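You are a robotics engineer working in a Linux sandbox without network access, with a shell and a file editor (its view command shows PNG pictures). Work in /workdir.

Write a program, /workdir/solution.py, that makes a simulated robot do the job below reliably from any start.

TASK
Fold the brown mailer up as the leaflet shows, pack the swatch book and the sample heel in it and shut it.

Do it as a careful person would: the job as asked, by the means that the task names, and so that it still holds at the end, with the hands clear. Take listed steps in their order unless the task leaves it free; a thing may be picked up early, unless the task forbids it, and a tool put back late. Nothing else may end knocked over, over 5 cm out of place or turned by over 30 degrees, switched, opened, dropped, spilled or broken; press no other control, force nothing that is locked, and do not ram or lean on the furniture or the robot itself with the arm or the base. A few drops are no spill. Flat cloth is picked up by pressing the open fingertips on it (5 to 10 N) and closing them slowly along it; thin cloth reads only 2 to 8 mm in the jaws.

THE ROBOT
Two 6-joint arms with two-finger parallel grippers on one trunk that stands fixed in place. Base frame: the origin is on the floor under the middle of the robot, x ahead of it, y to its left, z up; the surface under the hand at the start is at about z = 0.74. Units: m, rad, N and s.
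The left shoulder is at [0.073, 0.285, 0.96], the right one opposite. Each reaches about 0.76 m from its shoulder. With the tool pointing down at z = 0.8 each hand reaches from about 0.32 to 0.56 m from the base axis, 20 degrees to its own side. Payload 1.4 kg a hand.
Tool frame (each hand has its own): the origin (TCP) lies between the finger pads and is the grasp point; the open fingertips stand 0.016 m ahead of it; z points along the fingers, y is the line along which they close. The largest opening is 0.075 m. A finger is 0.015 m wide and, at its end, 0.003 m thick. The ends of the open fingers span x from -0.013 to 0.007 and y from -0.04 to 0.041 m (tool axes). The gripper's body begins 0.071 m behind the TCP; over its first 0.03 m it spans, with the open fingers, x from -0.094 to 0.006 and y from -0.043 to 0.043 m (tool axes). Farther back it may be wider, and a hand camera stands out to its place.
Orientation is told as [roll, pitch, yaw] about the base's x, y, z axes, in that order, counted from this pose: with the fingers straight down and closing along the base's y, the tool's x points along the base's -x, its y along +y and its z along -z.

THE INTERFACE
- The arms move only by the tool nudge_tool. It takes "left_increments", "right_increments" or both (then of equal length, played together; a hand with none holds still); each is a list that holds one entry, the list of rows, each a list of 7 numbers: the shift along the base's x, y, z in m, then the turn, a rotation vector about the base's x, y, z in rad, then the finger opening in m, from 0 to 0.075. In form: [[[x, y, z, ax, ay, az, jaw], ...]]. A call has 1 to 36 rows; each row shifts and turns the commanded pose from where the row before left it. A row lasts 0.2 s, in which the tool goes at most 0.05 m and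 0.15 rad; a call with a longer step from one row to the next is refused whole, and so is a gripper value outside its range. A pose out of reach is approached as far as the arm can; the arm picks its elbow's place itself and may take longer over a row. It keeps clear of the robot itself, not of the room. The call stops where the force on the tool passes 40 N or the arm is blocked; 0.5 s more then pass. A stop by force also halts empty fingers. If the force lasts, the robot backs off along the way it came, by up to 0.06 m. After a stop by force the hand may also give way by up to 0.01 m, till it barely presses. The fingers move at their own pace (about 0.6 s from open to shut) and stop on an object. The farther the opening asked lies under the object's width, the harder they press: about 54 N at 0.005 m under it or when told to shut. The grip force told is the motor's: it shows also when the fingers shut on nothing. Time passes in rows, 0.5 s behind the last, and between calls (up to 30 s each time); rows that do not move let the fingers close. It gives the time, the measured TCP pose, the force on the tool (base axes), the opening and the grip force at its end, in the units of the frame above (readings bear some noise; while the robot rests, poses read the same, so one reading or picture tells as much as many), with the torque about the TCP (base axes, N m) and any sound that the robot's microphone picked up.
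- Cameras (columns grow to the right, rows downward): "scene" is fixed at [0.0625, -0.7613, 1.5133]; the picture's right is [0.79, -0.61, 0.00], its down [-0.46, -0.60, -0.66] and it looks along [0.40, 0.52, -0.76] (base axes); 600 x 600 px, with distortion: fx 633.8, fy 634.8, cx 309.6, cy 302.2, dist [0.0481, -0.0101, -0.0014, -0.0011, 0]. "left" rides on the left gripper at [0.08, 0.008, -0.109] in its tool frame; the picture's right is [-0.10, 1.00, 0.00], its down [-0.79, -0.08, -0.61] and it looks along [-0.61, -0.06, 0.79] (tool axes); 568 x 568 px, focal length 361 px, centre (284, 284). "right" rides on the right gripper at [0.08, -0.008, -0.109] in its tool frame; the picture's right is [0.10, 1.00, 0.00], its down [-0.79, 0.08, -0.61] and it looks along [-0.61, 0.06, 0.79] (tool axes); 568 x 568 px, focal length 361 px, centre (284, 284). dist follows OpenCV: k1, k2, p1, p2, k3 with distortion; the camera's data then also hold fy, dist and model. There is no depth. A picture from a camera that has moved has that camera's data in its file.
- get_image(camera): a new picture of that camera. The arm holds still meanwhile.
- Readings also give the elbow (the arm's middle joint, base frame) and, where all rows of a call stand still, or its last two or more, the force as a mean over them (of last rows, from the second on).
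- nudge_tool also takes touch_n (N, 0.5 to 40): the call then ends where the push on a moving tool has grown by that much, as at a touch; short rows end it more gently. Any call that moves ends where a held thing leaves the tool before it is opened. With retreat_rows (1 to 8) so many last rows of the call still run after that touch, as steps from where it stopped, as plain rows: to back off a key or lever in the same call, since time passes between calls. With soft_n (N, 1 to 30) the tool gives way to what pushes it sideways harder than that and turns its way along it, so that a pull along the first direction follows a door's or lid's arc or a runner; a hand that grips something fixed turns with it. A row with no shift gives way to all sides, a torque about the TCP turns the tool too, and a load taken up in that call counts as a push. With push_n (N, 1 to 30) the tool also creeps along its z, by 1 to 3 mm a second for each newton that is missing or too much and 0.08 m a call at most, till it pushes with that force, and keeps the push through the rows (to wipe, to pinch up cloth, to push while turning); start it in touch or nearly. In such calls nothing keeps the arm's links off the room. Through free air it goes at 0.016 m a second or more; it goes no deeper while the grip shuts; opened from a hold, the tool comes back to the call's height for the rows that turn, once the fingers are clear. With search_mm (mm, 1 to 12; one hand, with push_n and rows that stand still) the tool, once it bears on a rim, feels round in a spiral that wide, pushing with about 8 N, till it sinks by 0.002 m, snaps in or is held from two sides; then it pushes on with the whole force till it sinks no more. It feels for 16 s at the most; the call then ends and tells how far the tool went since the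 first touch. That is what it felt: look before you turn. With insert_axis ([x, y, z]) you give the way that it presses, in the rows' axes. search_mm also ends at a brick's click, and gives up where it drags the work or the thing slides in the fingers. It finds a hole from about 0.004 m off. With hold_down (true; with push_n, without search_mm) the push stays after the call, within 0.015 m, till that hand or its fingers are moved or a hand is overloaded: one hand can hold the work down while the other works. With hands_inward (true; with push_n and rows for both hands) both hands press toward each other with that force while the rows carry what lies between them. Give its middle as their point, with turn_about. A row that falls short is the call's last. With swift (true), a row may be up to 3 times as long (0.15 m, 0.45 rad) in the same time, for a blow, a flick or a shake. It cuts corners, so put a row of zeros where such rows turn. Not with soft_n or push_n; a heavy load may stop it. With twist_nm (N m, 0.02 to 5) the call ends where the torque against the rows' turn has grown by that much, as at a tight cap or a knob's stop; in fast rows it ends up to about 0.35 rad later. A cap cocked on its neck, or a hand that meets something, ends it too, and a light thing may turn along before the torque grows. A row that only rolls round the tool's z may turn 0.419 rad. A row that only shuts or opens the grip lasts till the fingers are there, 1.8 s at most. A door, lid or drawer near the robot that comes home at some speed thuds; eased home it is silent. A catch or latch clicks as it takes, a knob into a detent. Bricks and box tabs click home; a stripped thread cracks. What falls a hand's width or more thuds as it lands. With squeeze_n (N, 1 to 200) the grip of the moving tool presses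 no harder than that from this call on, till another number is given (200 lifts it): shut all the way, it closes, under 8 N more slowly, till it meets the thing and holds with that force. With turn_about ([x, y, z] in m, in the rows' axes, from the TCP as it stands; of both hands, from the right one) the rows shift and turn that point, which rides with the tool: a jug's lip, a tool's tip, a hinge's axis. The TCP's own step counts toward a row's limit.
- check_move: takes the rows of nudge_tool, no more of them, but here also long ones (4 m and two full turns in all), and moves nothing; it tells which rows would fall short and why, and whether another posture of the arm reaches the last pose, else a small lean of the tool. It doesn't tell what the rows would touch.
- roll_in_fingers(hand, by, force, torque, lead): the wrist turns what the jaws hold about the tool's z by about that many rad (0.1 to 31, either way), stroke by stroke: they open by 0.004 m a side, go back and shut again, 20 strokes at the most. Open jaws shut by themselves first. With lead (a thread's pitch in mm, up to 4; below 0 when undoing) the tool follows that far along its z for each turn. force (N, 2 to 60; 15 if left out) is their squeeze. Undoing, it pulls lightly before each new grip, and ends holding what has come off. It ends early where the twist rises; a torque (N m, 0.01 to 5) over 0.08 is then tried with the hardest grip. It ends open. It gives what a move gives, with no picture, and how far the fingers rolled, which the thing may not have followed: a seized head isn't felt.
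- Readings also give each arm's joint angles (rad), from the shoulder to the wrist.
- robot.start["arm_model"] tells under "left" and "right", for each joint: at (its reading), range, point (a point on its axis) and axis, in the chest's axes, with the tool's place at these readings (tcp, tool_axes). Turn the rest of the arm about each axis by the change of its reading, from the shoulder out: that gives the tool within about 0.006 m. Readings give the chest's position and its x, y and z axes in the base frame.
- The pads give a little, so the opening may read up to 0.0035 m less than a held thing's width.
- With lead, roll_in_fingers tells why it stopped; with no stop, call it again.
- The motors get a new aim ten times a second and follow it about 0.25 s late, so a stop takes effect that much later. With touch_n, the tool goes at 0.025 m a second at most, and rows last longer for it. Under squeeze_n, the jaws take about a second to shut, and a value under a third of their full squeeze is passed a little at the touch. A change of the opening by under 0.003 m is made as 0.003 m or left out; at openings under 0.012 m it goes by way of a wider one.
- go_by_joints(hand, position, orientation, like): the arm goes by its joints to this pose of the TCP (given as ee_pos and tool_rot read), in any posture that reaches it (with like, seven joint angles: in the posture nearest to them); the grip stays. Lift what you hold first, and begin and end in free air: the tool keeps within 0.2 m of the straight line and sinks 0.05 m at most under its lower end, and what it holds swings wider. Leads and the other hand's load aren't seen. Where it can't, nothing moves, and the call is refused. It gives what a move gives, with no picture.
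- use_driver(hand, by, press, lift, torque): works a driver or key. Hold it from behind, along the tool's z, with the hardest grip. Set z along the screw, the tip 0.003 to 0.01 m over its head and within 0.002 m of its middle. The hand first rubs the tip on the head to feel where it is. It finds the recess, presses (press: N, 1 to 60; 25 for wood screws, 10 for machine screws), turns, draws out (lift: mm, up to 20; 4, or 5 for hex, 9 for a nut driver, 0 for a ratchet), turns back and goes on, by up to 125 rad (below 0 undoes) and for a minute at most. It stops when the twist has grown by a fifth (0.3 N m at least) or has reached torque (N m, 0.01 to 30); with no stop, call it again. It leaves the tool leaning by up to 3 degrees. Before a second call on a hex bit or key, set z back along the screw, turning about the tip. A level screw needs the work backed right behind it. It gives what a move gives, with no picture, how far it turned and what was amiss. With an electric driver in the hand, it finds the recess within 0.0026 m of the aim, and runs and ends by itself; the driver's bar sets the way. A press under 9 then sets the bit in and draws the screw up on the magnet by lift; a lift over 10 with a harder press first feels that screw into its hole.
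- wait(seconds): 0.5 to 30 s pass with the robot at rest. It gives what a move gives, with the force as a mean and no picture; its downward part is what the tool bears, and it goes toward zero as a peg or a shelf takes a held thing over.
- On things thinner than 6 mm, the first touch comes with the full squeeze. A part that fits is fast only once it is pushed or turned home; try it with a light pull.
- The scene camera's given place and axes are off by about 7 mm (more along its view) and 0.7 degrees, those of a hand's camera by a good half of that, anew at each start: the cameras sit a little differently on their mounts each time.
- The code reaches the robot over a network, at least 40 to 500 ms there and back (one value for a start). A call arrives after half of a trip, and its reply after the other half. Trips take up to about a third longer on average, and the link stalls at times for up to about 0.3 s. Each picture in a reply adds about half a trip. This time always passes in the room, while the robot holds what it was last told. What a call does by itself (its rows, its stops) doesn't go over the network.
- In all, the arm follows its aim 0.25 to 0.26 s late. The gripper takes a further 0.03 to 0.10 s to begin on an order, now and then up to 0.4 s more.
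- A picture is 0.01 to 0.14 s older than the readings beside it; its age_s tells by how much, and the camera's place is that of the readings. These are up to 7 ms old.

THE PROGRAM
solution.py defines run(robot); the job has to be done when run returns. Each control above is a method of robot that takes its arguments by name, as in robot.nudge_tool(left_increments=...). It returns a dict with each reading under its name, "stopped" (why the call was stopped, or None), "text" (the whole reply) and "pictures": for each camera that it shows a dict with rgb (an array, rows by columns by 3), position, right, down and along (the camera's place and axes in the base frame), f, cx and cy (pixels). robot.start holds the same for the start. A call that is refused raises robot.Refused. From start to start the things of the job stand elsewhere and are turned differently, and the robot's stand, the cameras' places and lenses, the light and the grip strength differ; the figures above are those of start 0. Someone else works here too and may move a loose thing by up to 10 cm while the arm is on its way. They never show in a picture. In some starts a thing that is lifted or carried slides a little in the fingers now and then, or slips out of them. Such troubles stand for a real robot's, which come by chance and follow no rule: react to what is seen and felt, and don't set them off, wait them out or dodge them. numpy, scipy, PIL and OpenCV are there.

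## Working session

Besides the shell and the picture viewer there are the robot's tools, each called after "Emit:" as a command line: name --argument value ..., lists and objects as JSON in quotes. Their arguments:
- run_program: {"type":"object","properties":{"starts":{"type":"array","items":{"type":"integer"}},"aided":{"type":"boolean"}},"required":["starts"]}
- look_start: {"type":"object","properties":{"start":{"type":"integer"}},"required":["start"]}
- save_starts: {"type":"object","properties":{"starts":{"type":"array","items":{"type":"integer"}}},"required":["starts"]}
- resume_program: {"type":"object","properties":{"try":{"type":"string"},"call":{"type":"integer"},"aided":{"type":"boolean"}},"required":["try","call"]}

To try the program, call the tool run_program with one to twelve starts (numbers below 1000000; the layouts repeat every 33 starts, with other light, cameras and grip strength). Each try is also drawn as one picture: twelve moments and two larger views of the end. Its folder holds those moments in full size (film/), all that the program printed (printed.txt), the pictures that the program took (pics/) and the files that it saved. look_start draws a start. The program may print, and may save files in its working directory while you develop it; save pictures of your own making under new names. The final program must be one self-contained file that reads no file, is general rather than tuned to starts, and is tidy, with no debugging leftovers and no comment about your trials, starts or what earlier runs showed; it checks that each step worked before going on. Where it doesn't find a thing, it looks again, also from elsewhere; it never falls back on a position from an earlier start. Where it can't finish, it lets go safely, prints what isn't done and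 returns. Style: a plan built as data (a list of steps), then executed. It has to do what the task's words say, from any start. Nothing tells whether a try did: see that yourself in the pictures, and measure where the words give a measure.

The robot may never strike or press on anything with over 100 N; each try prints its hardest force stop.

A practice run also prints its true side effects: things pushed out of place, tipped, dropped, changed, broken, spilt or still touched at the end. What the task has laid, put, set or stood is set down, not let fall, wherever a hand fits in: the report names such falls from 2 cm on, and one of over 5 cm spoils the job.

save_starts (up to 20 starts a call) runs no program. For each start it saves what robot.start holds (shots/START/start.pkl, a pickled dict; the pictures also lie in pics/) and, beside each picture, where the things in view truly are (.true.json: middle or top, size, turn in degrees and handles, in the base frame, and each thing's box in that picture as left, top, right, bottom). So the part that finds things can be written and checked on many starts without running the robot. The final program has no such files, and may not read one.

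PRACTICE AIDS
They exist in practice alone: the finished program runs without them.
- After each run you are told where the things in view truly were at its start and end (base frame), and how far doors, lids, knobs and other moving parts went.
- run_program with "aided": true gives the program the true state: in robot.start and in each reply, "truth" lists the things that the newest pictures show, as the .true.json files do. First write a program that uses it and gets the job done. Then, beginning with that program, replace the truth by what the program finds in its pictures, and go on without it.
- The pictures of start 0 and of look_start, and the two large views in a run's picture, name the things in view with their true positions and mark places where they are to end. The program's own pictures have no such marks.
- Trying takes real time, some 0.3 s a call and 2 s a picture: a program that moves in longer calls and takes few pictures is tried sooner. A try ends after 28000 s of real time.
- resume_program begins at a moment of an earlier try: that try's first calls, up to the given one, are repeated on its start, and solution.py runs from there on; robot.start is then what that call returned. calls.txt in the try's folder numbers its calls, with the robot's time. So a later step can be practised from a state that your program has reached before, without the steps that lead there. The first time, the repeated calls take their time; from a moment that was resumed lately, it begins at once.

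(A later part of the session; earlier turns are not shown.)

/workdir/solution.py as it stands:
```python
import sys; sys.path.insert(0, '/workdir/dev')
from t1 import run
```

```bash
cd /workdir; wc -l src/*.py; cat go.sh build.sh lg.sh
```

```text
  278 src/p1.py
  294 src/p2.py
  111 src/p3.py
  161 src/p4.py
  198 src/p5.py
  334 src/p6.py
  146 src/p7.py
 1522 total
#!/bin/bash
# go.sh LAST [TRY FIRST [PATCH]]: stub solution.py that runs the real program with logging
cd /workdir; ./build.sh
cat > solution.py <<EOT
import sys; sys.path.insert(0, '/workdir/dev')
import devrun; devrun.OPT.update(last=int('$1'), resume='$2', first=int('0$3'), patch='$4')
run = devrun.run
EOT
[ -n "$2" ] && cd dev && python3 -c "
import pickle, glob, sol
f = glob.glob('/workdir/runs/$2*/state.pkl')[0]; print(f.split('/')[-2], 'call', pickle.load(open(f, 'rb'))[sum(sol.PLAN, [])[int('$3')].name][0])"
true
#!/bin/bash
# concatenates src/p*.py into dev/sol.py
cd /workdir; python3 - <<'EOT'
import glob
open('dev/sol.py', 'w').write('\n\n\n'.join(open(f).read().strip('\n') for f in sorted(glob.glob('src/p*.py'))) + '\n')
EOT
#!/bin/bash
# lg.sh RUNPREFIX [first last]: the log of these steps
cd /workdir; for d in $([ -d runs/$1 ] && echo runs/$1 || ls -d runs/$1*); do echo "#### $d"; awk -v a=${2:-0} -v b=${3:-99} '/^== /{on=($2>=a && $2<=b)} on' $d/log.txt | grep -v "take:2\|release:.*\] *$\|LOOK[0-9]* d[-0-9,]* *$\|let_go.*\] *$" | sed 's/ g0.0//g; s/(the readings.*//; s/; the commanded pose.*//; s/roll_side_wall/roll/; s/\(\]\) [lr]\[-[67][0-9],[45][0-9][^]]*g2\.[0-9]\]/\1/'; done
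```

```bash
cd /workdir; cat src/p6.py src/p7.py
```

```text
# ------------------------------------------------------------------------------------- folding
# A crease springs back to about 0.57 of the angle it was bent to, so all are bent well past it.

def pry_up(job, hand, u, hinge, length, rise):
    """Pushes on a flat side panel's edge and lifts it by rise, so that it stays a little raised."""
    def edge(angle, push=0, lift=0, out=0, height=0):
        slope = max(angle / 2, angle - 22)
        tip = (u, hinge + length * cos(angle) + 3 + out, length * sin(angle) + height)
        return hand.key(tip, attitude(95), (0, -push * cos(slope), lift - push * sin(slope)))

    def braced(*braces):
        return [job.hold.key(job.holder, brace=brace) for brace in braces]

    hand.swing(edge(0, out=20, height=80), edge(0, out=20, height=25))
    hand.move(edge(0, out=20), edge(0, 0, -2.5, out=20), step=8)
    job.body.move({hand.arm: [edge(0, 0, -2.5), edge(0, 12, -2.5)], job.holder.arm: braced(0, 5)}, step=5)
    for angle, push in ((20, 12), (30, 11), (38, 10), (45, 10), (52, 10), (58, 10)):
        hand.move(edge(angle, push, 1), step=3, hold=0)
        if hand.tip()[2] > rise or hand.tip()[1] < hinge + 15:
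            break
    job.body.wait(1.5)
    job.body.move({hand.arm: [edge(35, out=2), edge(20, out=24), edge(20, out=24, height=50)],
                   job.holder.arm: braced(0)}, hold=0)


def under_lid(hand, angle, force=0, w=80):
    return hand.push(on_panel("back", (204, w, -5), back=angle), attitude(18, 22, -6), force)


def on_wing(hand, slant, jaw=0, force=0, offset=ZERO, **angles):
    """The key that holds the lid's wing; a front angle tilts all else up from the front wall."""
    frames = panel_frames(ZERO, {"left_wing": 38, **angles})
    (tilt, pivot), (turn, shift) = frames["front"], frames["left_wing"]
    tip = turn @ (198, 128, CARD / 2) + shift - pivot
    directions = np.array([(sin(slant), -cos(slant), 0), -X]) @ turn.T
    return hand.key(tip @ tilt + offset, directions @ tilt, force * frames["lid"][0][:, 2] @ tilt, jaw)


def break_crease(job, hand, wall, most, rest, force):
    """Takes the raised wing as a handle and swings the card up about a wall's crease."""
    wing = max(job.angles[hand.arm.name + "_wing"], 20)
    outside = np.array([0, 40 * cos(wing - 20), 3 + 40 * sin(wing - 20)])
    high, low, *way_in = [on_wing(hand, 20, 45, 0, offset, left_wing=max(wing, 38))
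                          for offset in (outside + 85 * Z, outside + 22 * Z, outside, 3 * Z)]
    hand.swing(high, low)
    hand.move(*way_in, step=8)
    hand.move(on_wing(hand, 20, 15), on_wing(hand, 20), hold=3, squeeze_n=200)
    check_pinched(hand, "lid wing")
    hand.move(*[on_wing(hand, 20, 0, force, lid=6, **{wall: angle}) for angle in np.linspace(10, most, 8)], step=16, hold=8)
    hand.move(*[on_wing(hand, 20, **{wall: angle}) for angle in np.linspace(most - 10, rest, 4)], step=25)
    hand.move(on_wing(hand, 20, 30, **{wall: rest}), hold=2)
    hand.leave(on_wing(hand, 20, 30, **{wall: rest}))
    change_hold(job, None)


def fold_front(job, hand):
    def at(u, z, forward=0, up=0, w=48):
        return hand.key((u, w, z), attitude(48, -8, 70), (forward, 0, up))

    hand.swing(at(-135, 90, w=130), at(-142, 35, w=70))
    hand.move(at(-143, 8))
    hand.move(at(-129, 6, 2, 0.5), at(-119, 22, 4, 1), at(-102, 37, 5, 1), at(-69, 44, 6), at(-46, 40, 5, -3),
              at(-35, 32, 4.7, -5.2), hold=8)
    hand.move(at(-46, 40, 1), at(-65, 44), at(-95, 44), at(-105, 100, w=100), step=20, hold=0)


# The back wall's angle, the finger's spot on it or the lid, the finger's attitude and its force.
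BACK_SWEEP = ((45, 204, 80, (18, 22, -6), 2), (65, 204, 80, (18, 22, -6), 2), (85, 199, 80, (18, 22, -6), 2),
              (100, 192, 80, (20, 22, -8), 2.3), (114, 184, 80, (22, 20, -5), 2.5), (128, 164, 75, (30, 14, 12), 3),
              (136, 136, 62, (42, 0, 45), 5), (140, 111, 52, (52, -12, 80), 8), (146, 110, 52, (52, -12, 80), 12))


def fold_back(job, hand):
    def keys(rows, share):
        return [hand.push(on_panel("back", (u, w, -3.5), back=angle), attitude(*way), share * force)
                for angle, u, w, way, force in rows]

    below = job.angles["back"] - 12
    hand.swing(under_lid(hand, below + 25, w=230), under_lid(hand, below, w=190))
    hand.move(under_lid(hand, below), *keys(BACK_SWEEP, 1), step=14)
    for _ in range(3):
        hand.move(*keys(BACK_SWEEP[-1:], 1), hold=24)
    hand.move(*keys(BACK_SWEEP[-2:2:-1], 0.3), under_lid(hand, 80), under_lid(hand, 78, w=200), step=15, hold=0)


# The ear's angle and the finger's attitude there.
EAR_ATTITUDES = {"front": ((0, 52, 0, 85), (60, 50, 12, 80), (110, 45, 18, 45), (150, 42, 14, 10)),
                 "back": ((-30, 35, 2, 0), (60, 37, 35, 0), (150, 37, 44, 0))}


def fold_ear(job, hand, wall):
    def behind(angle, force=0, gap=3.5):
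        ear = f"left_{wall}_ear"
        spot = (81 if wall == "back" else -81, 137, -gap)
        contact = on_panel(ear, spot, **{wall: 85, ear: angle})
        return hand.push(contact, attitude(*blend(angle, EAR_ATTITUDES[wall])), force)

    if wall == "front":
        hand.enter(behind(0, gap=43), 90)
        hand.move(hand.arm.backed(behind(0, gap=43), 8), behind(0, gap=20), step=15)
    else:
        way_round = [hand.key(tip, attitude(35, 12)) for tip in ((125, 215, 70), (135, 165, 30), (135, 130, 17))]
        hand.swing(way_round[0])
        hand.move(*way_round[1:], behind(-30, gap=13), behind(-30, 2.5), behind(-15, 2.5), step=15)
    hand.move(*[behind(angle, 2.3) for angle in (0, 15, 30, 45, 60, 81, 102, 123, 146)])
    job.body.wait(6)
    hand.leave(behind(125), behind(100), behind(80, gap=10), distance=90)


def on_flap(hand, flap=0, jaw=0, lid=0, back=90):
    tip, _ = on_panel("flap", (273, 64, CARD / 2), back=back, lid=lid, flap=flap)
    return hand.key(tip, attitude(22, 0, 90, max(back - 90 + lid + flap, 0)), jaw=jaw)


def pinch_flap(job, hand):
    angles = {name: job.angles[name] for name in ("back", "lid", "flap")}
    hand.enter(on_flap(hand, jaw=60, **angles))
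    hand.move(on_flap(hand, jaw=60, **angles), step=20)
    hand.move(on_flap(hand, jaw=15, **angles), on_flap(hand, **angles), hold=3)
    check_pinched(hand, "tuck flap")


def right_back_wall(job, hand):
    """Sets the back wall upright, with the lid as a handle."""
    pinch_flap(job, hand)
    hand.move(on_flap(hand, back=92, lid=5), hold=4)
    hand.move(on_flap(hand, back=88), hold=3)
    hand.move(on_flap(hand, back=88, jaw=40), hold=2)
    hand.leave(on_flap(hand, back=88, jaw=40))


def bend_wing_back(job, hand):
    """Gets the lid's wing out of the side wall's way."""
    def before(angle, force=0, gap=4, w=126):
        contact = on_panel("left_wing", (184, w, CARD + gap), back=90 - force, lid=-2 * force, left_wing=angle)
        return hand.push(contact, attitude(35, 42), -force)

    start = job.angles[hand.arm.name + "_wing"]
    hand.enter(before(start, gap=20))
    hand.move(before(start, gap=20), before(min(start, 0), 2), before(-25, 3), before(-55, 3.5), hold=10)
    hand.leave(before(-25), before(0, gap=15))


# The angles of the two creases at the wall's top, the finger's spot on the inner wall, and the
# forces on the outer and inner walls. Pushing close to the creases makes the outer one give first.
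ROLL_SWEEP = ((0, 26, 12, 0, 2), (12, 40, 12, 0, 7), (20, 50, 12, 0, 10), (40, 55, 13, 0, 11), (65, 55, 14, 1, 10),
              (75, 55, 20, 2, 6))


def roll_side_wall(job, hand):
    """Raises the outer wall, rolls the inner one over the ears and presses its tabs home."""
    def on_inner(outer, top, inner, along, gap):
        return on_panel("left_inner", (-15, 173 + along, -gap), left_outer=outer, left_top=top, left_inner=inner)

    def raising(angle, force=2.5):
        jaw, slope, yaw = blend(angle, ((0, 0, 33, 0), (20, 0, 33, 7), (90, 40, 28, 33)))
        tip, way = on_inner(angle, 0, 26, 40, 3.5)
        directions = attitude(slope, yaw)
        return hand.key(tip + np.cross(*directions) * jaw / 2, directions, jaw=jaw, loads=[(tip, force * way)])

    def rolling(top, inner, along, outer_force, inner_force, outer=90, gap=0.5):
        first, first_way = on_panel("left_outer", (-15, 151, -gap), left_outer=outer)
        second, second_way = on_inner(outer, top, inner, along, gap)
        first[1] = max(first[1], second[1] + 0.5 * (second[2] - first[2]))
        pointing = cos(35) * unit(np.cross(X, second - first)) + sin(35) * X
        key = hand.span([(first, outer_force * first_way), (second, inner_force * second_way)], pointing, -X)
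        return {hand.arm: [key], job.holder.arm: [job.hold.key(job.holder, brace=-0.5 * inner_force * second_way[1])]}

    def astride(u, z, jaw, force=0, lean=46):
        tip, directions = np.array([u, min(106 - jaw / 2, 100), z]), attitude(90 - lean, 90, 90)
        return hand.key(tip, directions, jaw=jaw, loads=[(tip - 80 * directions[0], -force * Z)])

    if job.angles[hand.arm.name + "_top"] + job.angles[hand.arm.name + "_inner"] > 65:
        [key] = rolling(55, 55, 13, 0, 0, min(job.angles[hand.arm.name + "_outer"], 90), 14)[hand.arm]
        hand.enter(key)
        hand.move(key)
    else:
        hand.swing(hand.key((-15, 275, 90), attitude(40)), hand.key((-15, 262, 25), attitude(35)))
        hand.move(hand.key((-15, 247, 5), attitude(33)), hand.key((-15, 217, 5), attitude(33)), raising(0, 1))
        hand.move(*map(raising, range(15, 91, 15)))
        for further in (0, 7, 14):
            for row in np.add(ROLL_SWEEP[:3], (0, 0, further, 0, 0)):
                job.body.move(rolling(*row), step=10, hold=2)
            if hand.tip()[1] < 103:
                break
    for row in ROLL_SWEEP[3:]:
        job.body.move(rolling(*row), step=10, hold=2)
    job.body.heard = ""
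    hand.move(astride(-5, 42, 36, 2, 35), astride(32, 30, 44, 1), astride(36, 12, 44, 2), step=6)
    hand.move(*[astride(36, 12, jaw, 1) for jaw in (38, 32, 26, 20, 14)], hold=0)
    for force in (20, 23, 26, 28):
        hand.move(astride(36, 12, 14), astride(36, 12, 0), hold=6)
        hand.move(astride(36, 12, 0, force), step=8, hold=4)
        hand.move(astride(36, 12, 12.5, force), hold=6)
        if "click" in job.body.heard:
            job.clicked.add(hand.arm.name)
            break
    hand.move(astride(28, 14, 14), astride(28, 24, 30), astride(-30, 95, 30), step=15, hold=0)
    hand.swing(hand.key((-60, 230, 150), attitude(70, 30), jaw=30))
    if hand.arm.name not in job.clicked:
        raise Trouble("the side wall's tabs haven't clicked home")


# ------------------------------------------------------------------------- packing and shutting

def pack(job, thing, v):
    if not best_grasp(job, thing, [30]):
        set_aside(job, thing)
    hand, _ = pick_up(job, thing, [30])
    name, side = hand.arm.name, hand.arm.side

    def over(v):
        return job.hand(name, (*placed((0, v, 0), job.pose)[:2], job.pose[2]))

    hand.move(grasp(over(side * 240), 15, u=-45), step=25)
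    job.look()
    hand.move(grasp(over(side * 190), 85, u=-45), grasp(over(v), 85, u=-20), grasp(over(v), 75), step=25)
    check_held(hand, thing)
    hand.move(grasp(over(v), 28), step=15, hold=0)
    hand.move(grasp(over(v), 2), step=8, hold=2)
    jaw = open_a_little(hand, grasp(over(v), 2)).jaw
    hand.move(grasp(over(v), 33, jaw, u=-8), grasp(over(v), 105, jaw, u=-30), step=20)
    find(job, thing, [mailer_view(job, hand.arm)])
    watch(job, name)


def packed(job, thing, v):
    u, v, _ = placed(thing.outline(-10), job.places[thing] - job.pose * (1, 1, 0)).dot(heading(job.pose[2])).T
    return np.all(np.abs(u) < 62) and np.all(np.abs(v) < 96)


def fold_flap(job, hand):
    """Pinches the tuck flap at the top of the upright lid and twists it over."""
    pinch_flap(job, hand)
    hand.move(*[on_flap(hand, angle) for angle in np.linspace(job.angles["flap"], 90, 7)],
              on_flap(hand, 102, lid=-10), step=30, hold=20)
    hand.move(on_flap(hand, 80), on_flap(hand, 58), step=30)
    hand.move(on_flap(hand, 58, 30), hold=2)
    hand.leave(on_flap(hand, 58, 30), distance=90)


def crease_wing(job, hand):
    """Twists the wing forward, since a push on it would rather bend the lid."""
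    def pinch(angle, jaw=0, lid=0):
        return on_wing(hand, -25, jaw, back=90, lid=lid, left_wing=angle)

    start, lid = min(job.angles[hand.arm.name + "_wing"], 40), job.angles["back"] + job.angles["lid"] - 90
    hand.enter(pinch(start, 50, lid))
    hand.move(pinch(start, 50, lid), step=20)
    hand.move(pinch(start, 15, lid), pinch(start, 0, lid), hold=3)
    check_pinched(hand, "lid wing")
    hand.move(*map(pinch, np.linspace(start + 15, 100, 7)), step=30, hold=8)
    hand.move(pinch(80), pinch(60), step=30)
    hand.move(pinch(60, 30), hold=2)
    hand.leave(pinch(60, 30))


def fold_wing(job, hand):
    def behind(angle, force=0, gap=3.5):
        bend = force * cos(angle)
        contact = on_panel("left_wing", (183, 132, -gap), back=90 + 0.3 * bend, lid=2 * bend, left_wing=angle)
        return hand.push(contact, attitude(30, 16 + angle / 40), force)

    if job.angles[hand.arm.name + "_wing"] < 45:
        crease_wing(job, hand)
    hand.enter(behind(30, gap=20))
    hand.move(behind(30, gap=20), behind(45, gap=8), step=20, hold=0)
    hand.follow(*[behind(angle, 2.5) for angle in (60, 80, 100, 125, 149)])
    job.body.wait(6)
    hand.leave(behind(125), behind(100), behind(80, gap=10), distance=90)
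    watch(job, hand.arm.name)
    return [job.view_from(hand.arm, 10, (job.pose[0] - 170, 80, 350), hand.place((64, 100, 60)))]


def draw_near(job, grip):
    change_hold(job, grip)
    change_hold(job, None)
    job.look()


def is_near(job, grip):
    return apart(job.pose, (grip.x, 0, 0)) < 25


class Backstop(namedtuple("Backstop", "arm")):
    """A finger on the table behind the back wall."""

    WAY = ((70, 190, 90), (88, 130, 45), (88, 25, 25), (77, 25, 8), (77, 25, 2))

    def take(self, job):
        hand = approach(job, self.arm, lambda hand: hand.key(self.WAY[0], attitude(33)), 60)
        keys = [hand.key(tip, attitude(33)) for tip in self.WAY]
        hand.move(*keys[:3], step=25, hold=0)
        hand.move(*keys[3:], hand.key(self.WAY[-1], attitude(33), -8 * Z), step=10)
        return hand

    def release(self, hand):
        hand.leave(*[hand.key(tip, attitude(33)) for tip in reversed(self.WAY)])


# The lid's and the flap's angles, the fingers' forces on them, the finger's spot on the flap and
# how far the lid bends away from the other finger.
TUCK_SWEEP = ((0, 57, 0, 1.5, 46, 10), (8, 63, 0, 2, 46, 10), (14, 75, 0, 2.8, 45, 8), (18, 90, 0, 3.5, 44, 6),
              (24, 103, 1, 4.2, 42, 3), (32, 112, 2, 4.6, 41, 2.5), (42, 115, 2.2, 4.6, 40, 2.5),
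              (52, 115, 2.2, 4.6, 39, 2.5), (61, 114, 2.2, 4.8, 36, 2.5), (69, 112, 2.2, 5, 32, 2.5))


def tuck_lid(job, hand):
    """With one finger on the lid and one on the flap, swings the lid down and steers the flap inside."""
    def astride(lid, flap, lid_force, flap_force, along, lid_gap, flap_gap=2):
        angles, pointing = dict(back=90, lid=lid, flap=flap), attitude(28, min(0.15 * lid, 9))[0]
        first, first_way = on_panel("lid", (np.interp(flap, (60, 110), (233, 224)), 45, -lid_gap), **angles)
        second, second_way = on_panel("flap", (251.5 + along, 45, -flap_gap), **angles)
        skew = Y * ((second - first) @ pointing) / pointing[1] / 2
        loads = [(first + skew, lid_force * first_way), (second - skew, flap_force * second_way)]
        return hand.span(loads, pointing, first_way + second_way)

    lid, flap = np.clip(job.angles["lid"], 0, 45), np.clip(job.angles["flap"] - 5, 55, 80)
    hand.enter(astride(lid, flap, 0, 0, 44, 10, 9), 90)
    hand.move(astride(lid, flap, 0, 0, 44, 10, 9), step=15)
    hand.follow(*[astride(*np.maximum(row, (lid - 8, flap, 0, 0, 0, 0))) for row in TUCK_SWEEP])
    hand.move(astride(73, 103, 3, 0, 24, 2.5, 9), astride(76, 100, 3, 0, 20, 2.5, 20), step=8, hold=2)
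    hand.leave(astride(70, 90, 0, 0, 5, 20, 25), astride(55, 90, 0, 0, 5, 20, 25), distance=90)


def press_lid(job, hand):
    def on_lid(angle, force=0, gap=0.5):
        return hand.push(on_panel("lid", (227, 0, -gap), back=90, lid=angle), attitude(73), force)

    start = min(job.angles["lid"], 75)
    hand.swing(on_lid(start, gap=70), on_lid(start, gap=30))
    hand.move(on_lid(start, gap=5), on_lid(77, 3), on_lid(84, 4), on_lid(90, 5), on_lid(90, 9), step=8)
    job.body.wait(5)
    hand.move(on_lid(90), on_lid(85, gap=80), hold=0)
# ---------------------------------------------------------------------------------------- plan

TRIES = 4


class Chore(namedtuple("Chore", "name action check arguments", defaults=[()])):
    """A step that has both hands to itself."""

    def done(self, job):
        return self.check(job, *self.arguments)

    def do(self, job):
        change_hold(job, None)
        self.action(job, *self.arguments)

    def review(self, job):
        if surveyed(job):
            job.look()
        for thing in job.places.keys() & self.arguments:
            find(job, thing, job.views())


class Fold(namedtuple("Fold", "name hold arm action creases arguments", defaults=[()])):
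    """A step in which one hand folds while the other holds; creases gives (least, usual, most) angles."""

    def done(self, job):
        return all(least <= job.angles[name] <= most for name, (least, _, most) in self.creases.items())

    def do(self, job):
        change_hold(job, self.hold)
        job.look()
        more_views = self.action(job, job.hand(self.arm), *self.arguments)
        watch(job, self.arm)
        self.review(job, [1], more_views)

    def review(self, job, shares=(0, 0.3, 0.6), more_views=None):
        job.look({name: usual for name, (_, usual, _) in self.creases.items()}, shares, more_views)


class Lock(Fold):
    """A fold that is done once it has been heard to click home."""

    def done(self, job):
        return self.arm in job.clicked


def ear_steps(side, hold):
    return [Fold(f"turn the {side} {wall} ear in", hold, side, fold_ear, {f"{side}_{wall}_ear": (65, 88, 130)}, [wall])
            for wall in ("front", "back")]


def side_wall_steps(side, hold):
    return [
        Fold(f"pry the {side} inner wall up", hold, side, pry_up, {f"{side}_inner": (15, 24, 180)}, (-12, 173, 61, 49)),
        Lock(f"roll the {side} side wall over", hold, side, roll_side_wall,
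             {f"{side}_{crease}": (50, 90, 130) for crease in ("outer", "top", "inner")}),
    ]


def wing_step(side, hold):
    return Fold(f"fold the {side} lid wing", hold, side, fold_wing, {f"{side}_wing": (78, 86, 120)})


# Each stage is a list of steps. When one fails, its stage is gone through again for what isn't done.
PLAN = [
    [Chore("find the mailer, the swatch book and the sample heel", survey, surveyed),
     Chore("set the swatch book aside", set_aside, out_of_the_way, [BOOK]),
     Chore("set the sample heel aside", set_aside, out_of_the_way, [HEEL])],

    [Chore("slide the blank within reach of both hands", slide, lies_at, [(385, -10, -30)]),
     Fold("pry the right lid wing up", Press("left", (175, 30), (48, 60, 60), 24), "right", pry_up,
          {"right_wing": (16, 26, 90)}, (198, 92.6, 53.3, 35)),
     Fold("break the front wall's crease", Press("left", (-85, 30), (61, 0, 77), 24), "right", break_crease,
          {"front": (12, 22, 110)}, ("front", 62, 16, 2)),
     Fold("break the back wall's crease", Press("left", (0, 62), (59, 0, 90), 22), "right", break_crease,
          {"back": (28, 40, 110)}, ("back", 84, 42, 3))],

    [Chore("turn the mailer square to the robot", slide, lies_at, [(400, 0, 0)]),
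     Fold("fold the front wall up", Press("left", (15, 15), (55,), 24), "right", fold_front, {"front": (50, 72, 110)}),
     Fold("fold the back wall up", Press("left", (20, 200), (63, 0, 28), 26), "right", fold_back,
          {"back": (80, 95, 110), "left_back_ear": (-70, -33, 20), "right_back_ear": (-70, -33, 20)})],

    [*ear_steps("right", Grip("left", 412, 85, 20, 61)),
     *ear_steps("left", Grip("right", 412, 85, 20, 61)),
     Fold("set the back wall upright", Grip("right", 412, 85, 20, 61), "left", right_back_wall, {"back": (85, 88, 91)}),
     *side_wall_steps("left", Grip("right", 465, 87, 20, 61))],

    [Fold("bend the right lid wing back", Grip("left", 465, 90, 20, 61), "right", bend_wing_back,
          {"right_wing": (-60, -10, -1)}),
     *side_wall_steps("right", Grip("left", 465, 90, 20, 61))],

    [Chore("pack the sample heel", pack, packed, [HEEL, -30]),
     Chore("pack the swatch book", pack, packed, [BOOK, 37])],

    [Fold("fold the tuck flap", Grip("left", 465, 90, 42, 48), "right", fold_flap, {"flap": (42, 55, 110)}),
     wing_step("right", Grip("left", 465, 90, 42, 48)),
     wing_step("left", Grip("right", 465, 90, 42, 48))],

    [Chore("draw the mailer nearer", draw_near, is_near, [Grip("right", 415, 90, 42, 48)])],

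    [Fold("tuck the wings and the flap in", Backstop("left"), "right", tuck_lid,
          {"lid": (62, 72, 100), "flap": (80, 102, 130)}),
     Fold("press the lid shut", None, "right", press_lid, {"lid": (86, 90, 100), "flap": (75, 90, 130)})],
]


def attempt(step, job):
    """Does a step unless it is done; gives what stood in the way if it isn't seen to be done then."""
    problem = "it didn't come out right"
    try:
        if not step.done(job):
            step.do(job)
    except Trouble as trouble:
        problem = str(trouble)
        let_go(job)
        with suppress(Trouble):
            step.review(job)
    return None if step.done(job) else problem


def carry_out(stage, job):
    """Gives the step of a stage that keeps failing and what stands in its way, or None."""
    failures = Counter()
    while True:
        for step in stage:
            problem = attempt(step, job)
            if problem:
                break
        else:
            return None
        failures[step.name] += 1
        if failures[step.name] == TRIES:
            return step, problem


def run(robot):
    job, steps = Job(robot), sum(PLAN, [])
    for stage in PLAN:
        failure = carry_out(stage, job)
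        if failure:
            step, problem = failure
            let_go(job)
            print(f"Could not {step.name}: {problem}.")
            print("Not done:", "; ".join(later.name for later in steps[steps.index(step):]))
            return
    print("The mailer is folded, packed and shut.")
```

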